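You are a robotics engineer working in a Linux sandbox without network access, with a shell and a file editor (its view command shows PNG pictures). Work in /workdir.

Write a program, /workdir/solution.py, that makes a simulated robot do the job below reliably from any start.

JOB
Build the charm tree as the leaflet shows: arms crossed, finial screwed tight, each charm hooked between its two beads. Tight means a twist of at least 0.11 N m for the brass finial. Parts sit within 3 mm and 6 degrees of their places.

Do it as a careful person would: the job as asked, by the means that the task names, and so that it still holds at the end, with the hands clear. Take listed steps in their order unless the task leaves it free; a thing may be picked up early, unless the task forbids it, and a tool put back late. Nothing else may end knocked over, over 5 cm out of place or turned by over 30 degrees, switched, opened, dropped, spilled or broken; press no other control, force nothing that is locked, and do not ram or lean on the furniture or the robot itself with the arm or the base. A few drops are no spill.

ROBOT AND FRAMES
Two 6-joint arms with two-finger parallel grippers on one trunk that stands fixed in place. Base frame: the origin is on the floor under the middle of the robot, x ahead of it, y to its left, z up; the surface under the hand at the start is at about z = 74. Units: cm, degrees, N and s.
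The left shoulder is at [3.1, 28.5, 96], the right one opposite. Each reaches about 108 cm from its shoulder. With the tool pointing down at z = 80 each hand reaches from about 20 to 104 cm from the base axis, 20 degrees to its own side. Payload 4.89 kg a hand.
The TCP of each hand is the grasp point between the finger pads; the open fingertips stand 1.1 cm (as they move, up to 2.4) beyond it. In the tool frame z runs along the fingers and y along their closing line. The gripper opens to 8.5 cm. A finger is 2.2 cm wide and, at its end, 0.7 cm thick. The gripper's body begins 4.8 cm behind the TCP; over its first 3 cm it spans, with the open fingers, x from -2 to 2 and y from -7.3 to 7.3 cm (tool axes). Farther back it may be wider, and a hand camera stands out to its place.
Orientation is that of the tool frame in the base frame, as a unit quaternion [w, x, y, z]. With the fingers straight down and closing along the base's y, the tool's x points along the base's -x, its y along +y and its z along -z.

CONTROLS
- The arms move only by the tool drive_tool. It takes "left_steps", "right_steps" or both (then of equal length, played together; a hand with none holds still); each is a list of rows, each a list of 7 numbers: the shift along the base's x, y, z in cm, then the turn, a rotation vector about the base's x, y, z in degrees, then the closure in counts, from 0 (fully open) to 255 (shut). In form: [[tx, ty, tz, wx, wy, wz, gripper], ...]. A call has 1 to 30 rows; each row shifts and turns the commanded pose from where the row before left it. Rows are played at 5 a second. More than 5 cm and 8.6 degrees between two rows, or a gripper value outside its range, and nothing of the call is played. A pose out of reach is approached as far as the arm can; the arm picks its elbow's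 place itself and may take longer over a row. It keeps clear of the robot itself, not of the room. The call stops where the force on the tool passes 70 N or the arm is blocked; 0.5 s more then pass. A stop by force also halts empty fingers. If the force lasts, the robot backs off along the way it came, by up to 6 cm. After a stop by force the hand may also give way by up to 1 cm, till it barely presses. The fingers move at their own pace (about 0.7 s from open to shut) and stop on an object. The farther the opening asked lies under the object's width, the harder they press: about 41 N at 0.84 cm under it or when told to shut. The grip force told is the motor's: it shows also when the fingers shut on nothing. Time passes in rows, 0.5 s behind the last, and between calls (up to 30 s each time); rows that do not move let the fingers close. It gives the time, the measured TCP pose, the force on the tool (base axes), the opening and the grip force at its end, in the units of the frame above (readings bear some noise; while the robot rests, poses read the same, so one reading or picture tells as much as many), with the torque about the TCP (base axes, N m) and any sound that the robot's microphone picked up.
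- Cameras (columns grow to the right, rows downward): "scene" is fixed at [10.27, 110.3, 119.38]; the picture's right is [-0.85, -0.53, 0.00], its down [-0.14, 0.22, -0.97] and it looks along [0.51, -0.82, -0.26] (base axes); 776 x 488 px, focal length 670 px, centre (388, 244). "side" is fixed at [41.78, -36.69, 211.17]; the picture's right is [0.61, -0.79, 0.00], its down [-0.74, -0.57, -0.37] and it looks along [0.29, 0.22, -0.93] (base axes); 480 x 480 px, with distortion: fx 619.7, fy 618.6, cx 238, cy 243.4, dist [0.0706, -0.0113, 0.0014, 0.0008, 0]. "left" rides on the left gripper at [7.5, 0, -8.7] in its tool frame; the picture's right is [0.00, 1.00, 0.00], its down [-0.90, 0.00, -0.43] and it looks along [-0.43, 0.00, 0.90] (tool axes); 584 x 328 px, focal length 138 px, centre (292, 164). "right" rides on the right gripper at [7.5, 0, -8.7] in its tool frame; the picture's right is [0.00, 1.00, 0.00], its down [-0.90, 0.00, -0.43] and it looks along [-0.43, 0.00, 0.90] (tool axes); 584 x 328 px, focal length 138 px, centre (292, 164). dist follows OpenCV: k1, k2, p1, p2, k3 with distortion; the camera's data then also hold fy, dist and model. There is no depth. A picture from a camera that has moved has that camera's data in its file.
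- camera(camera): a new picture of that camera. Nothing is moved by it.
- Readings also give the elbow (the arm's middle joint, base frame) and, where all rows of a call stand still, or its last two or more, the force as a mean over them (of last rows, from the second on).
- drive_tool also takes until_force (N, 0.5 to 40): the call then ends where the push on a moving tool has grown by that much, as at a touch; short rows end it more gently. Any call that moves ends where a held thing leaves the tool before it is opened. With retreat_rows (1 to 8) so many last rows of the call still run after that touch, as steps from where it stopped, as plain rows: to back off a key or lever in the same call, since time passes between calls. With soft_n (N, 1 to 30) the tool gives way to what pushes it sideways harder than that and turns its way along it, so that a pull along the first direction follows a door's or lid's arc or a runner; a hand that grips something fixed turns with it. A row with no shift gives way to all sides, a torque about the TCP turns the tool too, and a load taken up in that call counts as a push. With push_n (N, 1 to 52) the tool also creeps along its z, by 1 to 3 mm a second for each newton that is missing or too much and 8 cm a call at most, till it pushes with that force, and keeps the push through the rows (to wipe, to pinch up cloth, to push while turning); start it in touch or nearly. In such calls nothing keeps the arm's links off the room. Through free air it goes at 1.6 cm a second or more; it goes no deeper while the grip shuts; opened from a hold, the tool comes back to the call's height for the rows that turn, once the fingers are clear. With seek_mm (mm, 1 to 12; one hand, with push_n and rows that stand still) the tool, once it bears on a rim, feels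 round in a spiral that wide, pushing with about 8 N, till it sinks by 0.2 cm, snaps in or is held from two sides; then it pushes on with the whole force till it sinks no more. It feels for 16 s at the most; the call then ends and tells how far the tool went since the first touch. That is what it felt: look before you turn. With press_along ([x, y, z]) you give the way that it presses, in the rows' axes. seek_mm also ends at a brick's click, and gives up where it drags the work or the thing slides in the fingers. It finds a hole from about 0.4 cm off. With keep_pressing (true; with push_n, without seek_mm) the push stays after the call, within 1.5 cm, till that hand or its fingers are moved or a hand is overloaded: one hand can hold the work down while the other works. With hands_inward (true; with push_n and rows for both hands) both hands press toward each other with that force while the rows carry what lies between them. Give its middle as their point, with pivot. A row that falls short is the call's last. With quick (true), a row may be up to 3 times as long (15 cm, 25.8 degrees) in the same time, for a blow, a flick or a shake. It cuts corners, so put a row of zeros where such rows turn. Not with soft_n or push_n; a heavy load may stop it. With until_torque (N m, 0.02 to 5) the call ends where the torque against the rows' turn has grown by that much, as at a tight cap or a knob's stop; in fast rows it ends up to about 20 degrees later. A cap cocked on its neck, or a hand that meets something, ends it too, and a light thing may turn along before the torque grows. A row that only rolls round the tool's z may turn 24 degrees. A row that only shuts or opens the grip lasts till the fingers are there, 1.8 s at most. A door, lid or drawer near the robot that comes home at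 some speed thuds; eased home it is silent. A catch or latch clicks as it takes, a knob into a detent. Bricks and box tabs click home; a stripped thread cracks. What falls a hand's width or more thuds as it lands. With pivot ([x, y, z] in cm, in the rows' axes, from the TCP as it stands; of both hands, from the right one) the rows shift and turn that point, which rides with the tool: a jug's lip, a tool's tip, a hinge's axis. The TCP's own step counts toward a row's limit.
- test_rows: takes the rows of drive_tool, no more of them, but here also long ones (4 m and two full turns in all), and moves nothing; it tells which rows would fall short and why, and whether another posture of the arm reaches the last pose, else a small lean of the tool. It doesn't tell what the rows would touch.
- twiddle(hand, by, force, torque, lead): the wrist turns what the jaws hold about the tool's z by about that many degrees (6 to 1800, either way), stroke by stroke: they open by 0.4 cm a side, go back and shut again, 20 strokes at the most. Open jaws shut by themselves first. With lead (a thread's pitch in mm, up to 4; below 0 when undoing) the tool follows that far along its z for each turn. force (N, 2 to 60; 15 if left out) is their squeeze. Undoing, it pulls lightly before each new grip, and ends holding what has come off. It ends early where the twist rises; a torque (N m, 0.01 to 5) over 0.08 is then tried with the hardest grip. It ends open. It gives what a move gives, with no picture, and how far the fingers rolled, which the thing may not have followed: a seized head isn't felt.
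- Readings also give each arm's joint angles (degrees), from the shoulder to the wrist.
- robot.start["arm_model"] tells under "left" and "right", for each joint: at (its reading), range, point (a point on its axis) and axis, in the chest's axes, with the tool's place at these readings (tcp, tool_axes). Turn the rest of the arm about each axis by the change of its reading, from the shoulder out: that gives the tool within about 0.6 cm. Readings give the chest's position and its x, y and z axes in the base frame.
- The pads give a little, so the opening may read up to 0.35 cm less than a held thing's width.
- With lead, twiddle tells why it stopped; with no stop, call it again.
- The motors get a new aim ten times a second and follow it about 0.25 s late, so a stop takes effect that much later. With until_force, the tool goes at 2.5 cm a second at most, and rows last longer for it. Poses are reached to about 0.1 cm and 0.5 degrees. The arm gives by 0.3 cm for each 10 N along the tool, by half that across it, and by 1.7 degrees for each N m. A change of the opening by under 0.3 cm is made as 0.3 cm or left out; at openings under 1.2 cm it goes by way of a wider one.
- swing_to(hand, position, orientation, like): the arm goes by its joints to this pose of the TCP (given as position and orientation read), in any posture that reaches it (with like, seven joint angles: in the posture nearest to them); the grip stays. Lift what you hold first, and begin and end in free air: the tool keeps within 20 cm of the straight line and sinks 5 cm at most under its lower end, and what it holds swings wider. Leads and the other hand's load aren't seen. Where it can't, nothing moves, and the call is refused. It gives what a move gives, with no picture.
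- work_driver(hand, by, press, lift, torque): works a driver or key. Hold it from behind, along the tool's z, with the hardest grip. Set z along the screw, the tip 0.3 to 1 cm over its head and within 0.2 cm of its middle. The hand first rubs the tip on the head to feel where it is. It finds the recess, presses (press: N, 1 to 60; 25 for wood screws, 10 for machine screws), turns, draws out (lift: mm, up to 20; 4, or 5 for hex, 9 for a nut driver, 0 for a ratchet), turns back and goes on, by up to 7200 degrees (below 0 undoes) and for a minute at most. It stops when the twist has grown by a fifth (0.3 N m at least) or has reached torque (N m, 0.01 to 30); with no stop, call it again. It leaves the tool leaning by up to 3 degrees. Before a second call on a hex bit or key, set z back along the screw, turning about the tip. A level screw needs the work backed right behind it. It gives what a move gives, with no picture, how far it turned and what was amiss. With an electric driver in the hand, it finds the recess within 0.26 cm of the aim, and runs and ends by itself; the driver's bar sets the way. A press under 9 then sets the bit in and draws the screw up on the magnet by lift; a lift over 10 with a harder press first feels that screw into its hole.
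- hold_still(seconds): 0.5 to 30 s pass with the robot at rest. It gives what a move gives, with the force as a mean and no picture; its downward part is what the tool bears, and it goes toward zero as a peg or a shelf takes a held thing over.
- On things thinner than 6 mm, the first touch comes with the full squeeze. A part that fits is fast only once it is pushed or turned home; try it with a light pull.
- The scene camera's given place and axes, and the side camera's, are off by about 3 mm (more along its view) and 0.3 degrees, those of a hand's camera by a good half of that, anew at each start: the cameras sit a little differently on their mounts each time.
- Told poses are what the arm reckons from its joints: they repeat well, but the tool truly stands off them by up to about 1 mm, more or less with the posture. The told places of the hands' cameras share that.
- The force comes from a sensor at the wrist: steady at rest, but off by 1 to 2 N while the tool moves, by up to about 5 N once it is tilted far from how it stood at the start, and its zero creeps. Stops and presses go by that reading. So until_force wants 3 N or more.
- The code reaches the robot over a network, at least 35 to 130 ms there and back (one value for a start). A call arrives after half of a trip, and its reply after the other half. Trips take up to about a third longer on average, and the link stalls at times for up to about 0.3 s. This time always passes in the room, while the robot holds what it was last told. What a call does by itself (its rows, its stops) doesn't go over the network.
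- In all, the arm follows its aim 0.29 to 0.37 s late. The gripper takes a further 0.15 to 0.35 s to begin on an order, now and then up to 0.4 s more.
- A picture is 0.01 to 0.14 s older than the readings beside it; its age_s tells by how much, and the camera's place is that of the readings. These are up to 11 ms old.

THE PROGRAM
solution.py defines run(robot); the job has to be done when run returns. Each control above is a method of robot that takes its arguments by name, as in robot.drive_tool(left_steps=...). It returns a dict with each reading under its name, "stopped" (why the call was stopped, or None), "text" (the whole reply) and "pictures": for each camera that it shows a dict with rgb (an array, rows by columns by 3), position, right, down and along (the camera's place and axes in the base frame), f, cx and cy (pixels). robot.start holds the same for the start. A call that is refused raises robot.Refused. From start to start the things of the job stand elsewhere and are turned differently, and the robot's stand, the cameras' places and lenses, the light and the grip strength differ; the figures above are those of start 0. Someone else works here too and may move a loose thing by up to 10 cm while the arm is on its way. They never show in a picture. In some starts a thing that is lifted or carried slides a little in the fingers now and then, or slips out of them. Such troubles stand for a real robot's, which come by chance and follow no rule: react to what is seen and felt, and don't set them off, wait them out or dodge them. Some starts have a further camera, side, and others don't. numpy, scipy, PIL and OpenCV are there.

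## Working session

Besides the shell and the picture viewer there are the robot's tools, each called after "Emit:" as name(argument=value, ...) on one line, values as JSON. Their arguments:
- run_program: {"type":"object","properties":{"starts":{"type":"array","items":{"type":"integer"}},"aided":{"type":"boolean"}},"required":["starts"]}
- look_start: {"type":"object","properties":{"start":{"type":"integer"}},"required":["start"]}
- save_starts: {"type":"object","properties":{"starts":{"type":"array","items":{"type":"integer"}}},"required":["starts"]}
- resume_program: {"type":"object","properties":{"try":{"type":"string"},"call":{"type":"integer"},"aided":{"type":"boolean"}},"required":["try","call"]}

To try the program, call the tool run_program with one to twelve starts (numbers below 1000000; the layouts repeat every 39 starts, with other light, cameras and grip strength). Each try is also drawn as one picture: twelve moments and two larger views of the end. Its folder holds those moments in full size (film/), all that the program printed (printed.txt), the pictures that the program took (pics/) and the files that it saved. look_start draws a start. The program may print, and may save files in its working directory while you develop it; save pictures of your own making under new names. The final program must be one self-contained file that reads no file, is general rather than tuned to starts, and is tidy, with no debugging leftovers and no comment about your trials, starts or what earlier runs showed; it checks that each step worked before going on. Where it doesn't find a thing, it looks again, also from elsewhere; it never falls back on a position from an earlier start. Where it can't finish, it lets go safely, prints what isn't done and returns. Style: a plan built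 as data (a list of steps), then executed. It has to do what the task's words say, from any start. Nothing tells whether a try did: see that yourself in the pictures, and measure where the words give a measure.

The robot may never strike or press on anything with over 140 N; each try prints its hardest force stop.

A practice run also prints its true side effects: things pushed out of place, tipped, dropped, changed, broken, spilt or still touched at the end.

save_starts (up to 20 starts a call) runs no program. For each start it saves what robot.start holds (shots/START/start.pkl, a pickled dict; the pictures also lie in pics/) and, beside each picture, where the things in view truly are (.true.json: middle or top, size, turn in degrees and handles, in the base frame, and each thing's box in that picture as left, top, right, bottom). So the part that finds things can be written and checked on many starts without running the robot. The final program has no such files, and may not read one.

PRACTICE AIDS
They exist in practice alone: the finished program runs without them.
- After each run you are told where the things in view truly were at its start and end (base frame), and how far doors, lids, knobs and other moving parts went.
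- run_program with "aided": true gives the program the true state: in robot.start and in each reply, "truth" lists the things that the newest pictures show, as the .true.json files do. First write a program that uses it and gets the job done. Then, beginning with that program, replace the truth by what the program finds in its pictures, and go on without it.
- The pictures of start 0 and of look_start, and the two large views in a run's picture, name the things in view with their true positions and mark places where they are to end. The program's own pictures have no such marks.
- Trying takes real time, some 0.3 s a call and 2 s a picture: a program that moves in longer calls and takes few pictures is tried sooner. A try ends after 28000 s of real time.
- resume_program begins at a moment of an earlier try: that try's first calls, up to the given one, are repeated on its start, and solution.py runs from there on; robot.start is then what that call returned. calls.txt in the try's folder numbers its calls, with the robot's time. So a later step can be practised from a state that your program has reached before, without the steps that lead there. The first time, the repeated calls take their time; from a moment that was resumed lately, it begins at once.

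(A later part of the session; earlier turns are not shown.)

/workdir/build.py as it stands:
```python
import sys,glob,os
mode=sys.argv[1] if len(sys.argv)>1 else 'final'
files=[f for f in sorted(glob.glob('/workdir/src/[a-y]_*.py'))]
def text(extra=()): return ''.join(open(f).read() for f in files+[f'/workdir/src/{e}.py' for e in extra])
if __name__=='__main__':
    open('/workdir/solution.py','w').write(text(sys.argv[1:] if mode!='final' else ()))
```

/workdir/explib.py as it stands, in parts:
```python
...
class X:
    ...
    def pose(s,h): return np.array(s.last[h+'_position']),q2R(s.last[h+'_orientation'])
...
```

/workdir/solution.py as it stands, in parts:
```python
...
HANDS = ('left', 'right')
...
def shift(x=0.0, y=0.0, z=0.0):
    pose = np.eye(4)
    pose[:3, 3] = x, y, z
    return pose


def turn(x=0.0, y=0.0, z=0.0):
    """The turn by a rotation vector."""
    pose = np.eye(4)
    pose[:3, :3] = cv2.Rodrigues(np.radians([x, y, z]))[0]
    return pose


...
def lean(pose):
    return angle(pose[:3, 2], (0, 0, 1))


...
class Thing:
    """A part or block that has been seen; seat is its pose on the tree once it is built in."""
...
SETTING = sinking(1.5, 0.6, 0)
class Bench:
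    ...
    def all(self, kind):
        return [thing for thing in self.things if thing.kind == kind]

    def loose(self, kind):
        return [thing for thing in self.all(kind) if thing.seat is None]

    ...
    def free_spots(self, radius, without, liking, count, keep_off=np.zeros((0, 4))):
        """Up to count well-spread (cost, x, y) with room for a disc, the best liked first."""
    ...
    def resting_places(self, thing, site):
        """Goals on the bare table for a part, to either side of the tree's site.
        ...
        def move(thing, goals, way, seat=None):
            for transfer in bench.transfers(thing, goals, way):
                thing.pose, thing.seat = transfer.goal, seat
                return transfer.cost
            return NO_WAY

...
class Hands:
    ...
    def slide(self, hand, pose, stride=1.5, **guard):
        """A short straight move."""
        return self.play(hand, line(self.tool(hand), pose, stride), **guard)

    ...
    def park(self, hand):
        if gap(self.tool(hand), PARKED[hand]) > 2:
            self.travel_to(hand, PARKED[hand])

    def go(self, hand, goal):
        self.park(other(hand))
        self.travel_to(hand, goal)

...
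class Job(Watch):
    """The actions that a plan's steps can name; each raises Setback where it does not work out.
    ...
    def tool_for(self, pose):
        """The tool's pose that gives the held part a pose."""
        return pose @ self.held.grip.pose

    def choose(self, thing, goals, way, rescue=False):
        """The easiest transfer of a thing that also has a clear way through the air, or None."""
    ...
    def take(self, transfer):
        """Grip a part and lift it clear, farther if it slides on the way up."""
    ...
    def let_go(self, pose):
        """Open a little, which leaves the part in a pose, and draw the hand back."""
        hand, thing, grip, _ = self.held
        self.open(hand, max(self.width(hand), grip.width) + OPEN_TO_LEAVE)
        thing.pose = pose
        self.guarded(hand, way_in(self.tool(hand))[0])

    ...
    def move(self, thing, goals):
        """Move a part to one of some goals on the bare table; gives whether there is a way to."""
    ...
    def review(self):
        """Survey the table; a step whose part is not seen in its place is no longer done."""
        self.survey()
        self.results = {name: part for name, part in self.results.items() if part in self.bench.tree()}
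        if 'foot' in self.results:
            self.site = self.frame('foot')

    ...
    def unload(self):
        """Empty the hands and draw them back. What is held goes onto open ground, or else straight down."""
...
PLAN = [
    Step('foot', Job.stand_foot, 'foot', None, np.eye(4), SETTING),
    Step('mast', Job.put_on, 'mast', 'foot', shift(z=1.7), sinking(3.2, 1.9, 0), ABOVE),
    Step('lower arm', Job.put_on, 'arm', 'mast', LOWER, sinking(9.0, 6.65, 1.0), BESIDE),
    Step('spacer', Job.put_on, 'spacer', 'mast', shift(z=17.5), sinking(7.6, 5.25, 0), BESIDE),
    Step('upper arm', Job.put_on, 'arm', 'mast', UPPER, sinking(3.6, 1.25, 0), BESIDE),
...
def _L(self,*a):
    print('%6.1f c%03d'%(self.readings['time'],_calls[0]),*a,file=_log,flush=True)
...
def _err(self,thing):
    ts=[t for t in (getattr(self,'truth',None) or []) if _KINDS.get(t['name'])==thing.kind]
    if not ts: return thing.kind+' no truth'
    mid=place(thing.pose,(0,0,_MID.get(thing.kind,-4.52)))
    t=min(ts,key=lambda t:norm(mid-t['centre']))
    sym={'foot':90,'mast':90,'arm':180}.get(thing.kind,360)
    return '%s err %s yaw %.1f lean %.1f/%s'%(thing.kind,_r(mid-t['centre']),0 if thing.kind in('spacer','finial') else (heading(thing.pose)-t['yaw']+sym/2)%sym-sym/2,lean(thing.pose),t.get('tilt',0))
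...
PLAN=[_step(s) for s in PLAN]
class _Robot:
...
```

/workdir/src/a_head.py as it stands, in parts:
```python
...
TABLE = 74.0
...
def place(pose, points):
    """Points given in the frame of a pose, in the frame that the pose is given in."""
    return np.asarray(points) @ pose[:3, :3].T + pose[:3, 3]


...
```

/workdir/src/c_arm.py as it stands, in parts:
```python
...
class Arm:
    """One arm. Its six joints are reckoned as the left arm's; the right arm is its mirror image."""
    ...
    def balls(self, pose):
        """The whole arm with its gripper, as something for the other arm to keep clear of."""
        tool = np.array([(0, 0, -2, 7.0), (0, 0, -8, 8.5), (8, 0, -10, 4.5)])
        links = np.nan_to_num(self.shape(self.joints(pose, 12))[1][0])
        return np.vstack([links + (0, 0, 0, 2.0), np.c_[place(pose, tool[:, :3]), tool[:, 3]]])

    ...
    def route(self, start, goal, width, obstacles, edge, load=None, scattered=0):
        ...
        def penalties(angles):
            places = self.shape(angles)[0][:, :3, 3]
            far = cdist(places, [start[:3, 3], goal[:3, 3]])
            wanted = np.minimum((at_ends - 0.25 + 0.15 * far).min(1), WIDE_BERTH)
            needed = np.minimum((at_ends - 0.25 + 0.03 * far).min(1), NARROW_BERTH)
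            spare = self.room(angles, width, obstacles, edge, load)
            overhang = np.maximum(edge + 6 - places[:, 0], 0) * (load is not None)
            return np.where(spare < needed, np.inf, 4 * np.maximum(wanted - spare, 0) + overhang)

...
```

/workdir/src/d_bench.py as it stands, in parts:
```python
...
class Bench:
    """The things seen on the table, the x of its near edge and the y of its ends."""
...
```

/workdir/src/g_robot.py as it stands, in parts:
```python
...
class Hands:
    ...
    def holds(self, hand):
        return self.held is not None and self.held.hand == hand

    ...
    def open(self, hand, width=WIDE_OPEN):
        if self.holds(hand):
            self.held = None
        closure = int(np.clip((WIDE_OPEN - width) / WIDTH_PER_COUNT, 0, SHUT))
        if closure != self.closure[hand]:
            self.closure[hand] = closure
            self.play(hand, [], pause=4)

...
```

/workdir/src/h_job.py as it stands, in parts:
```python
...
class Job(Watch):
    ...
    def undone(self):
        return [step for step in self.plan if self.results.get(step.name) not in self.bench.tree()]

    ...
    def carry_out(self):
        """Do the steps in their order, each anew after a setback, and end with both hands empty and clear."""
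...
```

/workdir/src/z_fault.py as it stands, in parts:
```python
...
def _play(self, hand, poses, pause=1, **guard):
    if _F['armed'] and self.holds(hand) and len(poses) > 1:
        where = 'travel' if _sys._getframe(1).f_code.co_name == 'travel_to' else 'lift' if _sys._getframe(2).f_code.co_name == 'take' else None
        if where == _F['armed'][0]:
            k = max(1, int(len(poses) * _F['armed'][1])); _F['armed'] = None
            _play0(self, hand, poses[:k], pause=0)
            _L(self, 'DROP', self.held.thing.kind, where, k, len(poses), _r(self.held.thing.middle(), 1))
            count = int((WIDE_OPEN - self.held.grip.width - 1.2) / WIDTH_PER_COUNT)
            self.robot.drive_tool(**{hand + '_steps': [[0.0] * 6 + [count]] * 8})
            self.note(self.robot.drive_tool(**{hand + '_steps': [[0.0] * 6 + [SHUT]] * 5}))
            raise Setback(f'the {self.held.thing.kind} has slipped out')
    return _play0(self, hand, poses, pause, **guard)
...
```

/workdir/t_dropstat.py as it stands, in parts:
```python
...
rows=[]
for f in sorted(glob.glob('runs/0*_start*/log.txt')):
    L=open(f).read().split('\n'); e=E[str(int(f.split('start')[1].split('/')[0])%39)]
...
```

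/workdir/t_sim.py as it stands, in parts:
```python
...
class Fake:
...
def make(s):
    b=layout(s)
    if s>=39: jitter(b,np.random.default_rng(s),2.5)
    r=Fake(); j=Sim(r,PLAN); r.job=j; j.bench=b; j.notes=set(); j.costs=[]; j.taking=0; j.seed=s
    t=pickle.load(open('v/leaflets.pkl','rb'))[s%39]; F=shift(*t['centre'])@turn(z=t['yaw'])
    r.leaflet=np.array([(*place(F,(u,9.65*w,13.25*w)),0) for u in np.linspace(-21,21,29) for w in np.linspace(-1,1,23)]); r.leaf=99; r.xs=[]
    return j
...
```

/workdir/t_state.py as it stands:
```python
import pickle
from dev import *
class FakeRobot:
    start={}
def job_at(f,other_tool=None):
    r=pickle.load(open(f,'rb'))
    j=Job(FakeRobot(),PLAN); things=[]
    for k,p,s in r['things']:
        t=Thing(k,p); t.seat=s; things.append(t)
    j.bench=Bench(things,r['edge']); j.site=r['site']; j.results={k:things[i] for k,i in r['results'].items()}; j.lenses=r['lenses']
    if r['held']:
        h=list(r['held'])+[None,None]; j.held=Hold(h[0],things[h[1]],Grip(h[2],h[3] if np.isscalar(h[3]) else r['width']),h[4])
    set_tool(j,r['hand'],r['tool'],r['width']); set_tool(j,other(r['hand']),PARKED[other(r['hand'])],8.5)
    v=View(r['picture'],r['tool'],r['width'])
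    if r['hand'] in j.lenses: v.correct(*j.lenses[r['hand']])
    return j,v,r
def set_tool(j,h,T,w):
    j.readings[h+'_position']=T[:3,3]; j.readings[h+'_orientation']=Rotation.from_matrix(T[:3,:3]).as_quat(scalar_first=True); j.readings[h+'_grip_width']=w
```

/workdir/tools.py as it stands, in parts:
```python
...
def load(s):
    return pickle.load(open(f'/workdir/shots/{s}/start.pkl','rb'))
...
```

```bash
cd /workdir && cat t_sim.py; ls v/*.pkl 2>/dev/null
```

```text
# the planner alone, on true (and jittered) layouts, with a robot that only follows its rows
from t_state import *
import time,sys,io,contextlib
np.set_printoptions(precision=1,suppress=True,linewidth=200)
class Fake:
    class Refused(Exception): pass
    def __init__(s):
        s.T={'left':shift(64.5,15.76,105)@DOWN,'right':shift(60.65,-38.77,109)@DOWN}; s.w=dict.fromkeys(HANDS,8.5); s.rows=0; s.start=s.reply(); s.job=None
    def reply(s,stopped=None):
        r={'stopped':stopped}
        for h in HANDS:
            r[h+'_position']=s.T[h][:3,3]; r[h+'_orientation']=Rotation.from_matrix(s.T[h][:3,:3]).as_quat(scalar_first=True); r[h+'_grip_width']=s.w[h]
        return r
    def drive_tool(s,**k):
        h='left' if 'left_steps' in k else 'right'
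        for row in k[h+'_steps']:
            assert norm(row[:3])<=5 and norm(row[3:6])<=8.6
            s.T[h]=stepped(s.T[h],np.array(row[:6])); s.rows+=1
            if np.isnan(ARMS[h].joints(s.T[h],11)).any(): s.job.notes.add('reach '+s.job.undone()[0].name)
            s.watch(h)
            s.w[h]=max(WIDE_OPEN-WIDTH_PER_COUNT*row[6],s.job.taking if row[6]==SHUT else 0)
        return s.reply()
    def watch(s,h):
        j=s.job
        if j.site is None: return
        a=ARMS[h].joints(s.T[h],12)
        if np.isnan(a).any(): return
        load=j.held.thing.balls(inv(j.held.grip.pose)) if j.holds(h) else None
        if s.T[h][0,3]>80: s.leaf=min(s.leaf,s.clear(h,a,load))
        if load is not None and j.held.thing.kind!='foot': s.xs.append(s.T[h][0,3]-j.bench.edge)
    def clear(s,h,a,load):
        b=gripper_boxes(s.w[h]); c=np.array([list(product(x[0:2],(-x[3],x[3]),x[4:6])) for x in b]).reshape(-1,3)
        B=np.vstack([np.c_[place(s.T[h],c),np.zeros(len(c))],ARMS[h].shape(a)[1][0]]+([np.c_[place(s.T[h],load[:,:3]),load[:,3]]] if load is not None else []))
        return apart(B,s.leaflet)
    def twiddle(s,**k): return s.reply('torque asked for')
class Sim(Job):
    def look(s,hand): return None
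    def locate(s,*a,**k): pass
    def gauge_grip(s,v): pass
    def seen_in_hand(s,v,guess,*a): return 1,guess
    def survey(s):
        for hand, x, y, z, tilt in LOOKOUTS: s.go(hand, shift(x, y, z) @ turn(y=-tilt) @ DOWN); s.open(hand)
    def take(s,tr):
        s.taking=tr.grip.width; s.costs.append(tr.cost); return super().take(tr)
    def set_down(s,goals):
        t=s.held.thing; super().set_down(goals)
        if t.kind=='foot': rng=np.random.default_rng(s.seed); t.pose=shift(*rng.normal(0,.2,2))@t.pose@turn(z=rng.normal(0,1.2))
    def sink(s,goal,way):
        s.slide(s.held.hand,s.tool_for(on_way(goal,way[-1]))); return True
def jitter(b,rng,size):
    groups=[[t] for t in b.things if t.kind in('foot','arm','spacer','finial')]+[b.all('mast')+b.all('mast block'),b.all('charm block')+[t for t in b.things if t.kind.endswith('charm')]]
    mover=groups[rng.integers(5)]
    for g in groups:
        old=[t.pose for t in g]; c=old[0][:3,3]
        for _ in range(50):
            d=rng.normal(0,size,2) if g is not mover else (lambda a,r:r*np.array([np.cos(a),np.sin(a)]))(rng.uniform(0,7),rng.uniform(5,10))
            M=shift(*d)@shift(*c)@turn(z=rng.normal(0,4*size))@shift(*-c)
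            for t,p in zip(g,old): t.pose=M@p
            B=np.vstack([t.balls() for t in g])
            if apart(B,b.balls(g))>(1.5 if g is mover else 3) and (B[:,0]-B[:,3]).min()>b.edge+1 and g[0].pose[0,3]<108.5 and norm(g[0].pose[:2,3]-(6,42))<107+100*('charm' in g[0].kind): break
        else:
            for t,p in zip(g,old): t.pose=p
def make(s):
    b=layout(s)
    if s>=39: jitter(b,np.random.default_rng(s),2.5)
    r=Fake(); j=Sim(r,PLAN); r.job=j; j.bench=b; j.notes=set(); j.costs=[]; j.taking=0; j.seed=s
    t=pickle.load(open('v/leaflets.pkl','rb'))[s%39]; F=shift(*t['centre'])@turn(z=t['yaw'])
    r.leaflet=np.array([(*place(F,(u,9.65*w,13.25*w)),0) for u in np.linspace(-21,21,29) for w in np.linspace(-1,1,23)]); r.leaf=99; r.xs=[]
    return j
if __name__=='__main__':
  for s in eval(sys.argv[1]):
    j=make(s); t0=time.time(); out=io.StringIO()
    with contextlib.redirect_stdout(out): j.carry_out()
    print(s,'OK' if not j.undone() else 'FAIL','%.0fs'%(time.time()-t0),'rows',j.robot.rows,'takes',len(j.costs),'max %.1f'%max(j.costs+[0]),'charms',np.array(j.costs[-8:]),'flips',sum(abs(step_between(j.results[p.name].seat,p.seat)[5])>90 for p in PLAN if p.kind and 'charm' in p.kind and p.name in j.results),None if j.site is None else np.r_[j.site[:2,3],round(heading(j.site))],'leaf %.1f'%j.robot.leaf,'risk %.3f'%np.mean(0.5*np.exp(-np.maximum(j.robot.xs,-3)/5)),j.notes or '',dict(Counter(out.getvalue().splitlines())) or '',flush=True)
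v/along.pkl
v/col.pkl
v/hang.pkl
v/leaflets.pkl
v/loose.pkl
v/span.pkl
v/span2.pkl
```

```bash
cd /workdir && cat > t_risk.py <<'E'
import sys,os
import t_sim, lib, t_state
from t_sim import *
src=open('src/c_arm.py').read()
VAR={'base':None,
 'low':("overhang = np.maximum(edge + 6 - places[:, 0], 0) * (load is not None)","overhang = (np.maximum(edge + 6 - places[:, 0], 0) + 0.25 * np.maximum(places[:, 2] - max(start[2, 3], goal[2, 3]), 0)) * (load is not None)"),
 'cone':("overhang = np.maximum(edge + 6 - places[:, 0], 0) * (load is not None)","overhang = 0.5 * np.maximum(edge + 0.6 * (places[:, 2] - TABLE) - places[:, 0], 0) * (load is not None)"),
 'both':("overhang = np.maximum(edge + 6 - places[:, 0], 0) * (load is not None)","overhang = (0.5 * np.maximum(edge + 0.6 * (places[:, 2] - TABLE) - places[:, 0], 0) + 0.08 * (places[:, 2] - TABLE)) * (load is not None)"),
}
def watch(s,h):
    j=s.job
    if j.holds(h) and j.held.thing.kind!='foot' and sys._getframe(3).f_code.co_name=='travel_to':
        t=j.held.thing; B=t.balls(s.T[h]@inv(j.held.grip.pose)); m=place(s.T[h]@inv(j.held.grip.pose),t.model.middle)
        s.xs.append((t.kind.split()[-1],m[0]-j.bench.edge,(B[:,2]-B[:,3]).min()-TABLE))
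Fake.watch=watch
sites=pickle.load(open('v/sites.pkl','rb')) if os.path.exists('v/sites.pkl') else {}
_cs=Bench.choose_site; cur=[0]
def cs(self,steps):
    if cur[0] not in sites: sites[cur[0]]=_cs(self,steps)
    return sites[cur[0]]
Bench.choose_site=cs
import textwrap,re
for s in eval(sys.argv[1]):
  for name in sys.argv[2].split(','):
    code=src if VAR[name] is None else src.replace(*VAR[name]); assert VAR[name] is None or code!=src
    g=dict(vars(lib)); exec(code,g); Arm.route=g['Arm'].route
    cur[0]=s; j=make(s); t0=time.time(); out=io.StringIO()
    with contextlib.redirect_stdout(out): j.carry_out()
    R={}
    for k,d,z in j.robot.xs: R.setdefault(k,[]).append((0.5*np.exp(-max(d,-2)/(0.5+0.35*z)),z))
    print(s,name,'OK' if not j.undone() else 'FAIL','%.0fs'%(time.time()-t0),' '.join('%s n%d r%.3f z%.0f/%.0f'%(k,len(v),*np.mean(v,0),np.max(v,0)[1]) for k,v in R.items() if k in('arm','finial','charm')),dict(Counter(out.getvalue().splitlines())) or '',flush=True)
E
(timeout 570 python3 t_risk.py "[25,10,7,3]" base,low,cone,both > /tmp/r1.txt 2>&1 & timeout 570 python3 t_risk.py "[6,21,0,14]" base,low,cone,both > /tmp/r2.txt 2>&1; wait); cat /tmp/r1.txt /tmp/r2.txt
```

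```text
25 base OK 127s arm n28 r0.049 z17/25 finial n20 r0.042 z20/25 charm n194 r0.096 z17/29 
25 low OK 99s arm n28 r0.049 z17/25 finial n20 r0.042 z20/25 charm n195 r0.090 z15/29 
25 cone OK 136s arm n28 r0.049 z17/25 finial n20 r0.042 z20/25 charm n185 r0.083 z15/29 
6 base OK 115s arm n34 r0.048 z17/25 finial n13 r0.039 z18/25 charm n193 r0.084 z15/29 
6 low OK 62s arm n34 r0.048 z17/25 finial n13 r0.039 z18/25 charm n190 r0.060 z12/28 
6 cone OK 112s arm n34 r0.048 z17/25 finial n13 r0.039 z18/25 charm n211 r0.047 z13/25 
6 both OK 197s arm n34 r0.048 z17/25 finial n14 r0.038 z16/25 charm n198 r0.048 z11/25 
21 base OK 79s arm n33 r0.085 z19/25 finial n19 r0.032 z21/29 charm n175 r0.108 z18/33 
```

```bash
cd /workdir && for f in runs/0{13,15,18,19,20,21,24,28,29,30,31}_start*/log.txt; do grep -H -B2 "left the tool" $f | grep -A0 "stop:\|look\|took\|choose" | tail -2 | cut -c6-215 | sed 's#/log.txt##; s/stopped in row/row/; s/the held thing left the tool//'; done 2>/dev/null | head -70; grep -H "DROP arm" runs/01[67]*/log.txt | cut -c1-120
```

```text
013_start1-  68.8 c024   took foot right 3.99 F (0.7 -0.2 -12.8)
013_start1:  70.6 c025   stop: row 6 (right hand):  | [] ('(0.8 0.1 -0.4)', '(72.93 -7.98 75.53)', 2.38)

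013_start5: 136.8 c058   stop: row 7 (left hand):  | [] ('(-0.6 0.0 0.7)', '(79.03 32.07 77.12)', 0.0)
018_start117- 230.8 c106   choose ['arm'] {} left cost 1.2 lean 0 tilt 0 0.2s
018_start117: 232.8 c107   stop: row 4 (left hand):  | [] ('(-0.7 -0.4 -1.4)', '(72.88 21.83 85.38)', 0.0)

018_start132: 146.6 c065   stop: row 7 (left hand):  | [] ('(-0.3 0.3 -0.3)', '(79.26 28.25 77.17)', 0.0)

018_start149: 257.2 c125   stop: row 7 (left hand):  | [] ('(-1.4 -0.2 2.4)', '(86.48 36.92 77.21)', 0.0)
019_start189- 589.4 c337   choose ['arm'] {} left cost 1.3 lean 0 tilt 0 0.2s
019_start189: 591.9 c338   stop: row 8 (left hand):  | [('heard', 'thud')] ('(0.0 0.4 1.0)', '(73.99 21.00 94.96)', 0.0)

019_start190: 279.0 c131   stop: row 7 (left hand):  | [] ('(0.2 -0.5 0.0)', '(84.56 40.83 77.14)', 0.0)
020_start169- 267.4 c127   choose ['finial'] {} left cost 1.0 lean 0 tilt 0 0.2s
020_start169: 269.4 c128   stop: row 5 (left hand):  | [] ('(0.9 -0.1 -0.2)', '(89.22 17.48 90.10)', 0.0)

021_start196:  78.9 c026   stop: row 7 (right hand):  | [] ('(-0.3 -0.1 0.4)', '(88.40 -7.78 77.30)', 3.12)
021_start204: 819.3 c296   stop: row 10 (right hand):  | [] ('(-1.0 -0.5 2.1)', '(72.69 11.74 97.26)', 0.0)

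021_start205: 271.8 c125   stop: row 7 (left hand):  | [] ('(0.3 -0.5 0.1)', '(96.32 24.38 77.17)', 0.0)
021_start213- 768.9 c266   choose ['green charm'] {} right cost 1.4 lean 0 tilt 0 2.5s
021_start213: 774.6 c267   stop: row 6 (right hand):  | [] ('(-1.0 0.6 0.0)', '(76.85 -5.87 98.34)', 0.0)
029_start5- 622.1 c260   choose finial {} right cost 2.2 lean 0 tilt 0 width 2.95 closing 90 to lean 0 0.4s
029_start5: 627.5 c261   stop: row 21 (right hand):  | [] ('(-0.3 0.9 1.5)', '(69.31 -41.97 75.57)', 0.0)

029_start9: 300.8 c129   stop: row 6 (left hand):  | [] ('(-0.3 -0.3 -0.7)', '(69.38 -27.11 79.01)', 0.0)
030_start283-1011.4 c383   choose blue charm {} right cost 1.3 lean 0 tilt 20 width 1.90 closing 90 to lean 0 1.0s
030_start283:1016.1 c384   stop: row 12 (right hand):  | [('heard', 'thud')] ('(-1.2 -2.0 0.0)', '(91.96 -1.45 96.88)', 0.0)

030_start297: 421.6 c186   stop: row 7 (left hand):  | [] ('(-0.1 0.0 -0.3)', '(81.36 31.75 77.12)', 0.0)
030_start304- 318.3 c150   choose arm {} left cost 1.3 lean 0 tilt 0 width 2.60 closing 90 to lean 0 0.3s
030_start304: 320.4 c151   stop: row 5 (left hand):  | [] ('(0.3 -0.4 0.2)', '(73.93 20.64 89.24)', 0.0)
031_start322- 437.8 c189   choose spacer {} left cost 1.0 lean 0 tilt 20 width 2.40 closing 90 to lean 0 0.4s
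031_start322: 442.3 c190   stop: row 18 (left hand):  | [('heard', 'thud')] ('(0.9 -0.8 -1.3)', '(79.70 -2.86 99.12)', 0.0)
031_start325-1185.4 c466   choose blue charm {} right cost 1.3 lean 0 tilt 15 width 1.90 closing 90 to lean 0 0.1s
031_start325:1187.3 c467   stop: row 6 (right hand):  | [] ('(-0.8 0.3 -0.4)', '(77.63 12.78 93.99)', 0.0)
runs/016_start16/log.txt: 343.8 c168 DROP arm travel 13 14 (71.2 0.1 99.7)
runs/017_start22/log.txt: 136.1 c065 DROP arm travel 7 13 (75.2 14.3 90.2)
runs/017_start37/log.txt: 529.9 c236 DROP arm travel 14 15 (76.4 6.9 99.9)
```

```bash
cd /workdir && cat > src/z_tassel.py <<'E'


# dev only: tip charms over, then right them with hook or tassel grips alone
def run(robot):
    robot = _Robot(robot)
    job = Job(robot, PLAN); job.review()
    job.site = job.bench.all('foot')[0].pose
    full = Thing.rescues
    seed = int(abs(job.site[1, 3]) * 10)
    for k, kind in enumerate(['red charm', 'yellow charm', 'blue charm', 'green charm']):
        try:
            part = min(job.bench.loose(kind), key=lambda t: t.pose[0, 3])
            spots = job.bench.free_spots(7, [part], lambda x, y: abs(x - 80) + 0.1 * abs(y + 30), 4)
            goals = [(shift(x, y, TABLE + 9.6) @ turn(z=yaw) @ turn(x=tip), c) for c, x, y in spots for yaw in range(0, 360, 45) for tip in (35, -35)]
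            transfer = job.choose(part, goals, SETTING)
            job.take(transfer); job.go(transfer.hand, job.tool_for(SETTING[0] @ transfer.goal)); job.slide(transfer.hand, job.tool_for(transfer.goal), 0.4)
            job.let_go(part.pose); job.unload(); job.review()
            part = max(job.bench.loose(kind), key=lambda t: lean(t.pose))
            for width in np.roll((1.1, 1.9, 0.7), k + seed):
                if lean(part.pose) < 30:
                    break
                Thing.rescues = lambda self: [g for g in self.model.rescues if g.width == width]
                _L(job, '== TRY', kind, width, 'lean %.0f' % lean(part.pose))
                try:
                    done = job.move(part, job.bench.resting_places(part, job.site))
                    _L(job, '== MOVED', done, _err(job, part)); print(kind, width, done, _err(job, part))
                except Setback as e:
                    _L(job, '!! SETBACK', e); print(kind, width, e)
                    job.unload(); job.review()
                    part = max(job.bench.loose(kind), key=lambda t: lean(t.pose))
            Thing.rescues = full
            if lean(part.pose) > 30:
                job.move(part, job.bench.resting_places(part, job.site))
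        except (Setback, ValueError, AttributeError) as e:
            print(kind, 'harness', repr(e)); Thing.rescues = full
            job.unload(); job.review()
    for hand in HANDS: job.park(hand)
E
python3 build.py z_rec z_tassel && python3 -c "import ast;ast.parse(open('solution.py').read())"
```

```text
(no output)
```

Emit:
run_program(starts=[0,6,12,20,27,33], aided=true)

```text
start 0: the program ran to its end; ended at 963 s after 480 calls; force stops 0; side effects: none; picture: runs/032_start0/film.png
truly, at the start (base frame, cm): round black foot middle [82.2, -1.1, 75.8], turned -90.0 degrees; red mast middle [87.4, 13.2, 85.8], turned -62.0 degrees; beaded arm middle [69.3, 27.1, 74.7], turned -95.0 degrees; beaded arm middle [84.3, 32.4, 74.7], turned -104.0 degrees; red spacer middle [78.8, 12.2, 76.0], turned 34.0 degrees; yellow pouch charm middle [78.1, -14.2, 79.9], turned -83.0 degrees; yellow pouch charm middle [72.1, -23.0, 79.9], turned -83.0 degrees; red ball charm middle [64.2, -15.8, 79.9], turned -83.0 degrees; red ball charm middle [85.1, -13.3, 79.9], turned -83.0 degrees; green pouch charm middle [79.1, -22.1, 79.9], turned -83.0 degrees; green pouch charm middle [71.2, -15.0, 79.9], turned -83.0 degrees; blue ball charm middle [65.2, -23.8, 79.9], turned -83.0 degrees; blue ball charm middle [86.0, -21.3, 79.9], turned -83.0 degrees; brass finial middle [103.8, 29.1, 75.7], turned -91.0 degrees; mast block middle [87.4, 13.2, 75.3], turned -62.0 degrees; charm block middle [75.1, -18.6, 75.5], turned -83.0 degrees
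truly, at the end (base frame, cm): round black foot middle [82.2, -1.1, 75.8], turned -90.0 degrees; red mast middle [87.4, 13.2, 85.8], turned -62.0 degrees; beaded arm middle [69.3, 27.1, 74.7], turned -95.0 degrees; beaded arm middle [84.3, 32.4, 74.7], turned -104.0 degrees; red spacer middle [78.8, 12.2, 76.0], turned 34.0 degrees; yellow pouch charm middle [78.1, -14.2, 79.9], turned -83.0 degrees; yellow pouch charm middle [75.3, -39.0, 79.5], turned -165.0 degrees; red ball charm middle [64.7, -35.9, 79.5], turned 177.0 degrees; red ball charm middle [85.1, -13.3, 79.9], turned -83.0 degrees; green pouch charm middle [79.1, -22.1, 79.9], turned -83.0 degrees; green pouch charm middle [64.7, 8.9, 79.5], turned 177.0 degrees; blue ball charm middle [64.9, -48.2, 79.5], turned -171.0 degrees; blue ball charm middle [86.0, -21.3, 79.9], turned -83.0 degrees; brass finial middle [103.8, 29.1, 75.7], turned -91.0 degrees
red charm 0.7 False red charm err (-0.04 -0.01 -0.11) yaw 0.7 lean 104.7/104
red charm 1.1 the red charm is not where it should be
red charm 1.9 False red charm err (-0.01 -0.02 -0.13) yaw -0.3 lean 104.3/104
yellow charm 1.9 False yellow charm err (-0.05 0.01 -0.03) yaw -70.6 lean 105.3/104
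yellow charm 0.7 False yellow charm err (-0.05 0.01 -0.03) yaw -70.6 lean 105.3/104
yellow charm 1.1 the yellow charm is not where it should be
blue charm 1.1 the blue charm is not where it should be
blue charm 1.9 False blue charm err (0.05 -0.00 -0.22) yaw 32.6 lean 105.4/104
blue charm 0.7 False blue charm err (0.05 -0.00 -0.22) yaw 32.6 lean 105.4/104
green charm 0.7 False green charm err (-0.00 0.03 -0.07) yaw 6.1 lean 105.4/104
green charm 1.1 the green charm is not where it should be
green charm 1.9 False green charm err (-0.01 0.03 -0.07) yaw 0.0 lean 97.2/97

start 6: the program ran to its end; ended at 791 s after 385 calls; force stops 0; side effects: tree green1 on the floor; tree blue0 on the floor; picture: runs/032_start6/film.png
truly, at the start (base frame, cm): round black foot middle [77.7, 11.9, 75.8], turned -82.0 degrees; red mast middle [98.9, 23.5, 85.8], turned -112.0 degrees; beaded arm middle [80.8, 47.2, 74.7], turned -87.0 degrees; beaded arm middle [67.7, 38.8, 74.7], turned -77.0 degrees; red spacer middle [108.3, 38.7, 76.0], turned 30.0 degrees; yellow pouch charm middle [81.4, -4.8, 79.9], turned -60.0 degrees; yellow pouch charm middle [79.4, -15.3, 79.9], turned -60.0 degrees; red ball charm middle [69.3, -11.9, 79.9], turned -60.0 degrees; red ball charm middle [87.4, -1.3, 79.9], turned -60.0 degrees; green pouch charm middle [85.4, -11.7, 79.9], turned -60.0 degrees; green pouch charm middle [75.3, -8.4, 79.9], turned -60.0 degrees; blue ball charm middle [73.4, -18.8, 79.9], turned -60.0 degrees; blue ball charm middle [91.5, -8.2, 79.9], turned -60.0 degrees; brass finial middle [88.2, 35.2, 75.7], turned -66.0 degrees; charm block middle [80.4, -10.0, 75.5], turned -60.0 degrees; mast block middle [98.9, 23.5, 75.3], turned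 -112.0 degrees
truly, at the end (base frame, cm): round black foot middle [77.7, 11.9, 75.8], turned -82.0 degrees; red mast middle [98.9, 23.5, 85.8], turned -112.0 degrees; beaded arm middle [80.8, 47.2, 74.7], turned -87.0 degrees; beaded arm middle [67.7, 38.8, 74.7], turned -77.0 degrees; red spacer middle [108.3, 38.7, 76.0], turned 30.0 degrees; yellow pouch charm middle [81.4, -4.8, 79.9], turned -60.0 degrees; yellow pouch charm middle [73.7, -33.0, 79.5], turned 1.0 degrees; red ball charm middle [64.8, -26.9, 79.5], turned -150.0 degrees; red ball charm middle [87.4, -1.3, 79.9], turned -60.0 degrees; green pouch charm middle [85.4, -11.7, 79.9], turned -60.0 degrees; green pouch charm middle [81.4, -81.0, 1.8], turned -26.0 degrees; blue ball charm middle [119.8, -67.1, 2.0], turned -176.0 degrees; blue ball charm middle [91.5, -8.2, 79.9], turned -60.0 degrees; brass finial middle [88.2, 35.2, 75.7], turned -66.0 degrees
red charm 1.1 True red charm err (0.17 0.09 -0.13) yaw -1.5 lean 104.7/104
red charm 1.9 False red charm err (0.17 0.09 -0.13) yaw -1.5 lean 104.7/104
red charm 0.7 False red charm err (0.17 0.09 -0.13) yaw -1.5 lean 104.7/104
yellow charm 0.7 False yellow charm err (-0.05 0.12 0.03) yaw 0.8 lean 104.2/104
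yellow charm 1.1 the yellow charm is not where it should be
yellow charm 1.9 the yellow charm is not where it should be

start 12: the program ran to its end; ended at 987 s after 490 calls; force stops 0; side effects: none; picture: runs/032_start12/film.png
truly, at the start (base frame, cm): round black foot middle [76.1, 4.1, 75.8], turned 81.0 degrees; red mast middle [95.4, 16.2, 85.8], turned -80.0 degrees; beaded arm middle [67.2, 30.8, 74.7], turned -88.0 degrees; beaded arm middle [76.1, 28.8, 74.7], turned -85.0 degrees; red spacer middle [83.0, 18.1, 76.0], turned -170.0 degrees; yellow pouch charm middle [83.0, -9.6, 79.9], turned -86.0 degrees; yellow pouch charm middle [76.6, -18.1, 79.9], turned -86.0 degrees; red ball charm middle [69.1, -10.6, 79.9], turned -86.0 degrees; red ball charm middle [90.0, -9.2, 79.9], turned -86.0 degrees; green pouch charm middle [83.6, -17.6, 79.9], turned -86.0 degrees; green pouch charm middle [76.0, -10.1, 79.9], turned -86.0 degrees; blue ball charm middle [69.6, -18.6, 79.9], turned -86.0 degrees; blue ball charm middle [90.6, -17.1, 79.9], turned -86.0 degrees; brass finial middle [82.1, 29.0, 75.7], turned -102.0 degrees; charm block middle [79.8, -13.9, 75.5], turned -86.0 degrees
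truly, at the end (base frame, cm): round black foot middle [76.1, 4.1, 75.8], turned 81.0 degrees; red mast middle [95.4, 16.2, 85.8], turned -80.0 degrees; beaded arm middle [67.2, 30.8, 74.7], turned -88.0 degrees; beaded arm middle [76.1, 28.8, 74.7], turned -85.0 degrees; red spacer middle [83.0, 18.1, 76.0], turned -170.0 degrees; yellow pouch charm middle [83.0, -9.6, 79.9], turned -86.0 degrees; yellow pouch charm middle [70.7, -39.0, 79.5], turned -151.0 degrees; red ball charm middle [64.8, -30.0, 79.5], turned -179.0 degrees; red ball charm middle [90.0, -9.2, 79.9], turned -86.0 degrees; green pouch charm middle [83.6, -17.6, 79.9], turned -86.0 degrees; green pouch charm middle [76.8, -30.1, 79.5], turned -125.0 degrees; blue ball charm middle [64.7, -48.0, 79.5], turned -179.0 degrees; blue ball charm middle [90.6, -17.1, 79.9], turned -86.0 degrees; brass finial middle [82.1, 29.0, 75.7], turned -102.0 degrees
red charm 0.7 False red charm err (-0.10 0.01 -0.14) yaw -0.3 lean 104.8/104
red charm 1.1 the red charm is not where it should be
red charm 1.9 False red charm err (-0.10 -0.00 -0.03) yaw -0.1 lean 104.1/104
yellow charm 1.9 False yellow charm err (0.00 0.03 -0.21) yaw -165.5 lean 107.7/104
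yellow charm 0.7 False yellow charm err (0.00 0.03 -0.21) yaw -165.5 lean 107.7/104
yellow charm 1.1 the yellow charm is not where it should be
blue charm 1.1 the blue charm is not where it should be
blue charm 1.9 False blue charm err (-0.01 0.05 -0.11) yaw 1.1 lean 104.5/104
blue charm 0.7 False blue charm err (-0.01 0.05 -0.11) yaw 1.1 lean 104.5/104
green charm 0.7 False green charm err (-0.05 -0.00 -0.07) yaw 2.3 lean 104.7/104
green charm 1.1 the green charm is not where it should be
green charm 1.9 False green charm err (-0.06 0.04 -0.10) yaw 0.5 lean 96.8/97

start 20: the program ran to its end; ended at 1087 s after 480 calls; force stops 0; side effects: none; picture: runs/032_start20/film.png
truly, at the start (base frame, cm): round black foot middle [81.4, -1.8, 75.8], turned 36.0 degrees; red mast middle [91.4, 15.4, 85.8], turned -98.0 degrees; beaded arm middle [67.9, 30.5, 74.7], turned 87.0 degrees; beaded arm middle [75.2, 28.1, 74.7], turned -101.0 degrees; red spacer middle [95.0, 35.8, 76.0], turned 19.0 degrees; yellow pouch charm middle [83.2, -24.8, 79.9], turned -106.0 degrees; yellow pouch charm middle [74.3, -30.6, 79.9], turned -106.0 degrees; red ball charm middle [69.7, -21.0, 79.9], turned -106.0 degrees; red ball charm middle [89.9, -26.6, 79.9], turned -106.0 degrees; green pouch charm middle [81.0, -32.5, 79.9], turned -106.0 degrees; green pouch charm middle [76.5, -22.9, 79.9], turned -106.0 degrees; blue ball charm middle [67.5, -28.7, 79.9], turned -106.0 degrees; blue ball charm middle [87.8, -34.3, 79.9], turned -106.0 degrees; brass finial middle [89.1, 26.9, 75.7], turned -75.0 degrees; charm block middle [78.7, -27.7, 75.5], turned -106.0 degrees
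truly, at the end (base frame, cm): round black foot middle [81.4, -1.8, 75.8], turned 36.0 degrees; red mast middle [91.4, 15.4, 85.8], turned -98.0 degrees; beaded arm middle [67.9, 30.5, 74.7], turned 87.0 degrees; beaded arm middle [75.2, 28.1, 74.7], turned -101.0 degrees; red spacer middle [95.0, 35.8, 76.0], turned 19.0 degrees; yellow pouch charm middle [83.2, -24.8, 79.9], turned -106.0 degrees; yellow pouch charm middle [64.8, -40.6, 79.5], turned 175.0 degrees; red ball charm middle [77.1, -46.0, 75.7], turned -135.0 degrees; red ball charm middle [89.9, -26.6, 79.9], turned -106.0 degrees; green pouch charm middle [81.0, -32.5, 79.9], turned -106.0 degrees; green pouch charm middle [64.7, -12.0, 79.5], turned 65.0 degrees; blue ball charm middle [64.7, 10.6, 79.5], turned -31.0 degrees; blue ball charm middle [87.8, -34.3, 79.9], turned -106.0 degrees; brass finial middle [89.1, 26.9, 75.7], turned -75.0 degrees
red charm harness Setback('the red charm has slipped out')
yellow charm 1.1 the yellow charm is not where it should be
yellow charm 1.9 False yellow charm err (-0.04 0.05 -0.02) yaw -0.6 lean 104.7/104
yellow charm 0.7 False yellow charm err (-0.04 0.05 -0.02) yaw -0.6 lean 104.7/104
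blue charm 0.7 False blue charm err (-0.06 0.13 -0.14) yaw 2.1 lean 104.8/104
blue charm 1.1 the blue charm is not where it should be
blue charm 1.9 False blue charm err (0.01 0.01 -0.05) yaw -1.1 lean 104.5/104
green charm 1.9 False green charm err (-0.09 0.12 0.01) yaw 0.7 lean 104.2/104
green charm 0.7 False green charm err (-0.09 0.12 0.01) yaw 0.7 lean 104.2/104
green charm 1.1 the green charm is not where it should be

start 27: the program ran to its end; ended at 1175 s after 565 calls; force stops 0; side effects: none; picture: runs/032_start27/film.png
truly, at the start (base frame, cm): round black foot middle [84.4, 4.0, 75.8], turned 96.0 degrees; red mast middle [93.2, 23.9, 85.8], turned -61.0 degrees; beaded arm middle [69.1, 34.1, 74.7], turned 87.0 degrees; beaded arm middle [75.3, 26.4, 74.7], turned -96.0 degrees; red spacer middle [66.7, 10.3, 76.0], turned -33.0 degrees; yellow pouch charm middle [78.7, -12.4, 79.9], turned -84.0 degrees; yellow pouch charm middle [72.6, -21.1, 79.9], turned -84.0 degrees; red ball charm middle [64.7, -13.9, 79.9], turned -84.0 degrees; red ball charm middle [85.6, -11.6, 79.9], turned -84.0 degrees; green pouch charm middle [79.5, -20.3, 79.9], turned -84.0 degrees; green pouch charm middle [71.7, -13.1, 79.9], turned -84.0 degrees; blue ball charm middle [65.6, -21.8, 79.9], turned -84.0 degrees; blue ball charm middle [86.5, -19.6, 79.9], turned -84.0 degrees; brass finial middle [84.6, 27.8, 75.7], turned -117.0 degrees; charm block middle [75.6, -16.7, 75.5], turned -84.0 degrees; mast block middle [93.2, 23.9, 75.3], turned -61.0 degrees
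truly, at the end (base frame, cm): round black foot middle [84.4, 4.0, 75.8], turned 96.0 degrees; red mast middle [93.2, 23.9, 85.8], turned -61.0 degrees; beaded arm middle [69.1, 34.1, 74.7], turned 87.0 degrees; beaded arm middle [75.3, 26.4, 74.7], turned -96.0 degrees; red spacer middle [66.7, 10.3, 76.0], turned -33.0 degrees; yellow pouch charm middle [78.7, -12.4, 79.9], turned -84.0 degrees; yellow pouch charm middle [64.6, -43.4, 79.5], turned 178.0 degrees; red ball charm middle [67.7, -33.0, 79.5], turned -144.0 degrees; red ball charm middle [85.6, -11.6, 79.9], turned -84.0 degrees; green pouch charm middle [79.5, -20.3, 79.9], turned -84.0 degrees; green pouch charm middle [75.2, -42.1, 79.5], turned -154.0 degrees; blue ball charm middle [78.2, -31.4, 79.5], turned 173.0 degrees; blue ball charm middle [86.5, -19.6, 79.9], turned -84.0 degrees; brass finial middle [84.6, 27.8, 75.7], turned -117.0 degrees
red charm 1.1 the red charm is not where it should be
red charm 1.9 False red charm err (-0.06 0.13 0.02) yaw -22.5 lean 102.9/104
red charm 0.7 False red charm err (-0.06 0.13 0.02) yaw -22.5 lean 102.9/104
yellow charm 0.7 False yellow charm err (0.03 -0.01 0.02) yaw 116.4 lean 105.4/104
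yellow charm 1.1 the yellow charm has slipped out
yellow charm 1.9 True yellow charm err (0.01 -0.09 -0.02) yaw 1.8 lean 0.0/0
blue charm 1.9 False blue charm err (0.02 -0.02 -0.03) yaw -1.5 lean 104.4/104
blue charm 0.7 False blue charm err (0.02 -0.02 -0.03) yaw -1.5 lean 104.4/104
blue charm 1.1 the blue charm is not where it should be
green charm 1.1 the green charm is not where it should be
green charm 1.9 False green charm err (0.01 0.01 -0.01) yaw 0.1 lean 96.8/97
green charm 0.7 False green charm err (0.01 0.01 -0.01) yaw 0.1 lean 96.8/97

start 33: the program ran to its end; ended at 1156 s after 573 calls; force stops 0; side effects: none; picture: runs/032_start33/film.png
truly, at the start (base frame, cm): round black foot middle [76.8, 4.0, 75.8], turned 70.0 degrees; red mast middle [103.1, 16.9, 85.8], turned -105.0 degrees; beaded arm middle [70.1, 34.2, 74.7], turned -86.0 degrees; beaded arm middle [84.7, 29.5, 74.7], turned -70.0 degrees; red spacer middle [93.5, 34.5, 76.0], turned -78.0 degrees; yellow pouch charm middle [77.7, -16.4, 79.9], turned -60.0 degrees; yellow pouch charm middle [75.7, -26.8, 79.9], turned -60.0 degrees; red ball charm middle [65.6, -23.4, 79.9], turned -60.0 degrees; red ball charm middle [83.8, -12.9, 79.9], turned -60.0 degrees; green pouch charm middle [81.7, -23.3, 79.9], turned -60.0 degrees; green pouch charm middle [71.7, -19.9, 79.9], turned -60.0 degrees; blue ball charm middle [69.6, -30.3, 79.9], turned -60.0 degrees; blue ball charm middle [87.8, -19.8, 79.9], turned -60.0 degrees; brass finial middle [98.3, 26.4, 75.7], turned -13.0 degrees; charm block middle [76.7, -21.6, 75.5], turned -60.0 degrees
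truly, at the end (base frame, cm): round black foot middle [76.8, 4.0, 75.8], turned 70.0 degrees; red mast middle [103.1, 16.9, 85.8], turned -105.0 degrees; beaded arm middle [70.1, 34.2, 74.7], turned -86.0 degrees; beaded arm middle [84.7, 29.5, 74.7], turned -70.0 degrees; red spacer middle [93.5, 34.5, 76.0], turned -78.0 degrees; yellow pouch charm middle [77.7, -16.4, 79.9], turned -60.0 degrees; yellow pouch charm middle [75.3, -45.0, 79.5], turned 178.0 degrees; red ball charm middle [64.9, -42.0, 79.5], turned -178.0 degrees; red ball charm middle [83.8, -12.9, 79.9], turned -60.0 degrees; green pouch charm middle [81.7, -23.3, 79.9], turned -60.0 degrees; green pouch charm middle [65.2, 25.5, 75.7], turned -138.0 degrees; blue ball charm middle [64.6, -12.1, 79.5], turned -121.0 degrees; blue ball charm middle [87.8, -19.8, 79.9], turned -60.0 degrees; brass finial middle [98.3, 26.4, 75.7], turned -13.0 degrees
red charm 0.7 False red charm err (0.01 0.05 -0.07) yaw 3.2 lean 106.0/104
red charm 1.1 the red charm is not where it should be
red charm 1.9 False red charm err (0.01 0.08 -0.03) yaw -0.7 lean 104.3/104
yellow charm 1.9 False yellow charm err (0.02 -0.02 0.08) yaw -178.9 lean 105.2/104
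yellow charm 0.7 False yellow charm err (0.02 -0.02 0.08) yaw -178.9 lean 105.2/104
yellow charm 1.1 the yellow charm is not where it should be
blue charm 1.1 the blue charm has slipped out
blue charm 1.9 False blue charm err (-0.04 0.04 0.07) yaw 1.2 lean 81.9/82
blue charm 0.7 False blue charm err (-0.04 0.04 0.07) yaw 1.2 lean 81.9/82
green charm 0.7 False green charm err (-0.00 0.02 0.07) yaw 3.3 lean 105.0/104
green charm 1.1 the green charm is not where it should be
green charm 1.9 the green charm is not where it should be
green charm harness Setback('the green charm is not where it should be')
```

```bash
cd /workdir && ls && diff keep/src_030/b_parts.py src/b_parts.py; diff -rq keep/src_030 src; cat build.py
```

```text
body.py
build.py
dev.py
ed.py
edges.json
explib.py
keep
lib.py
pics
runs
shots
show.py
solution.py
src
start0
study.py
t1.py
t2.py
t_294.py
t_294b.py
t_294c.py
t_343.py
t_across.py
t_along.py
t_any.py
t_bias.py
t_cal.py
t_cand.py
t_close.py
t_cover.py
t_drop.py
t_dropstat.py
t_end.py
t_find.py
t_fing.py
t_flip.py
t_gauge.py
t_hang.py
t_hem.py
t_hem2.py
t_hist.py
t_loose.py
t_marg.py
t_marg2.py
t_mast2034.py
t_mc.py
t_mc2.py
t_moves.py
t_onfoot.py
t_ov.py
t_prof.py
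t_prof2.py
t_replay.py
t_risk.py
t_scores.py
t_seek.py
t_seek2.py
t_sheet2034.py
t_show.py
t_sim.py
t_site.py
t_sites.py
t_span.py
t_span2.py
t_span3.py
t_span4.py
t_state.py
t_stats.py
t_stops.py
t_tmp.py
t_truth.py
t_why.py
t_zoom.py
tools.py
v
208a209,210
>     rescues = [grip for height, width, yaws in ((-9.0, 1.1, AROUND), (0, 1.9, (90, 270)), (0, 0.7, (0, 180)))
>                for grip in grips_at(height, width, yaws, both_ways(50, 70, 90, 110, 130), 0.6, 90, 7)]
210c212
<                  stands=[shift(z=10.0)])
---
>                  rescues, [shift(z=10.0)])
241c243
<         """Grips for setting it right after a fall; a charm is then taken by its round body, from any side."""
---
>         """Grips for setting it right after a fall; a charm may also be taken by its round body, from any side."""
246c248
<         pivot, grips = shift(z=FINGERTIP - 0.9), []
---
>         pivot, grips = shift(z=FINGERTIP - 0.9), list(self.model.rescues)
Files keep/src_030/b_parts.py and src/b_parts.py differ
Files keep/src_030/d_bench.py and src/d_bench.py differ
Files keep/src_030/f_find.py and src/f_find.py differ
Files keep/src_030/h_job.py and src/h_job.py differ
Files keep/src_030/z_fault.py and src/z_fault.py differ
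Only in src: z_tassel.py
import sys,glob,os
mode=sys.argv[1] if len(sys.argv)>1 else 'final'
files=[f for f in sorted(glob.glob('/workdir/src/[a-y]_*.py'))]
def text(extra=()): return ''.join(open(f).read() for f in files+[f'/workdir/src/{e}.py' for e in extra])
if __name__=='__main__':
    open('/workdir/solution.py','w').write(text(sys.argv[1:] if mode!='final' else ()))
```

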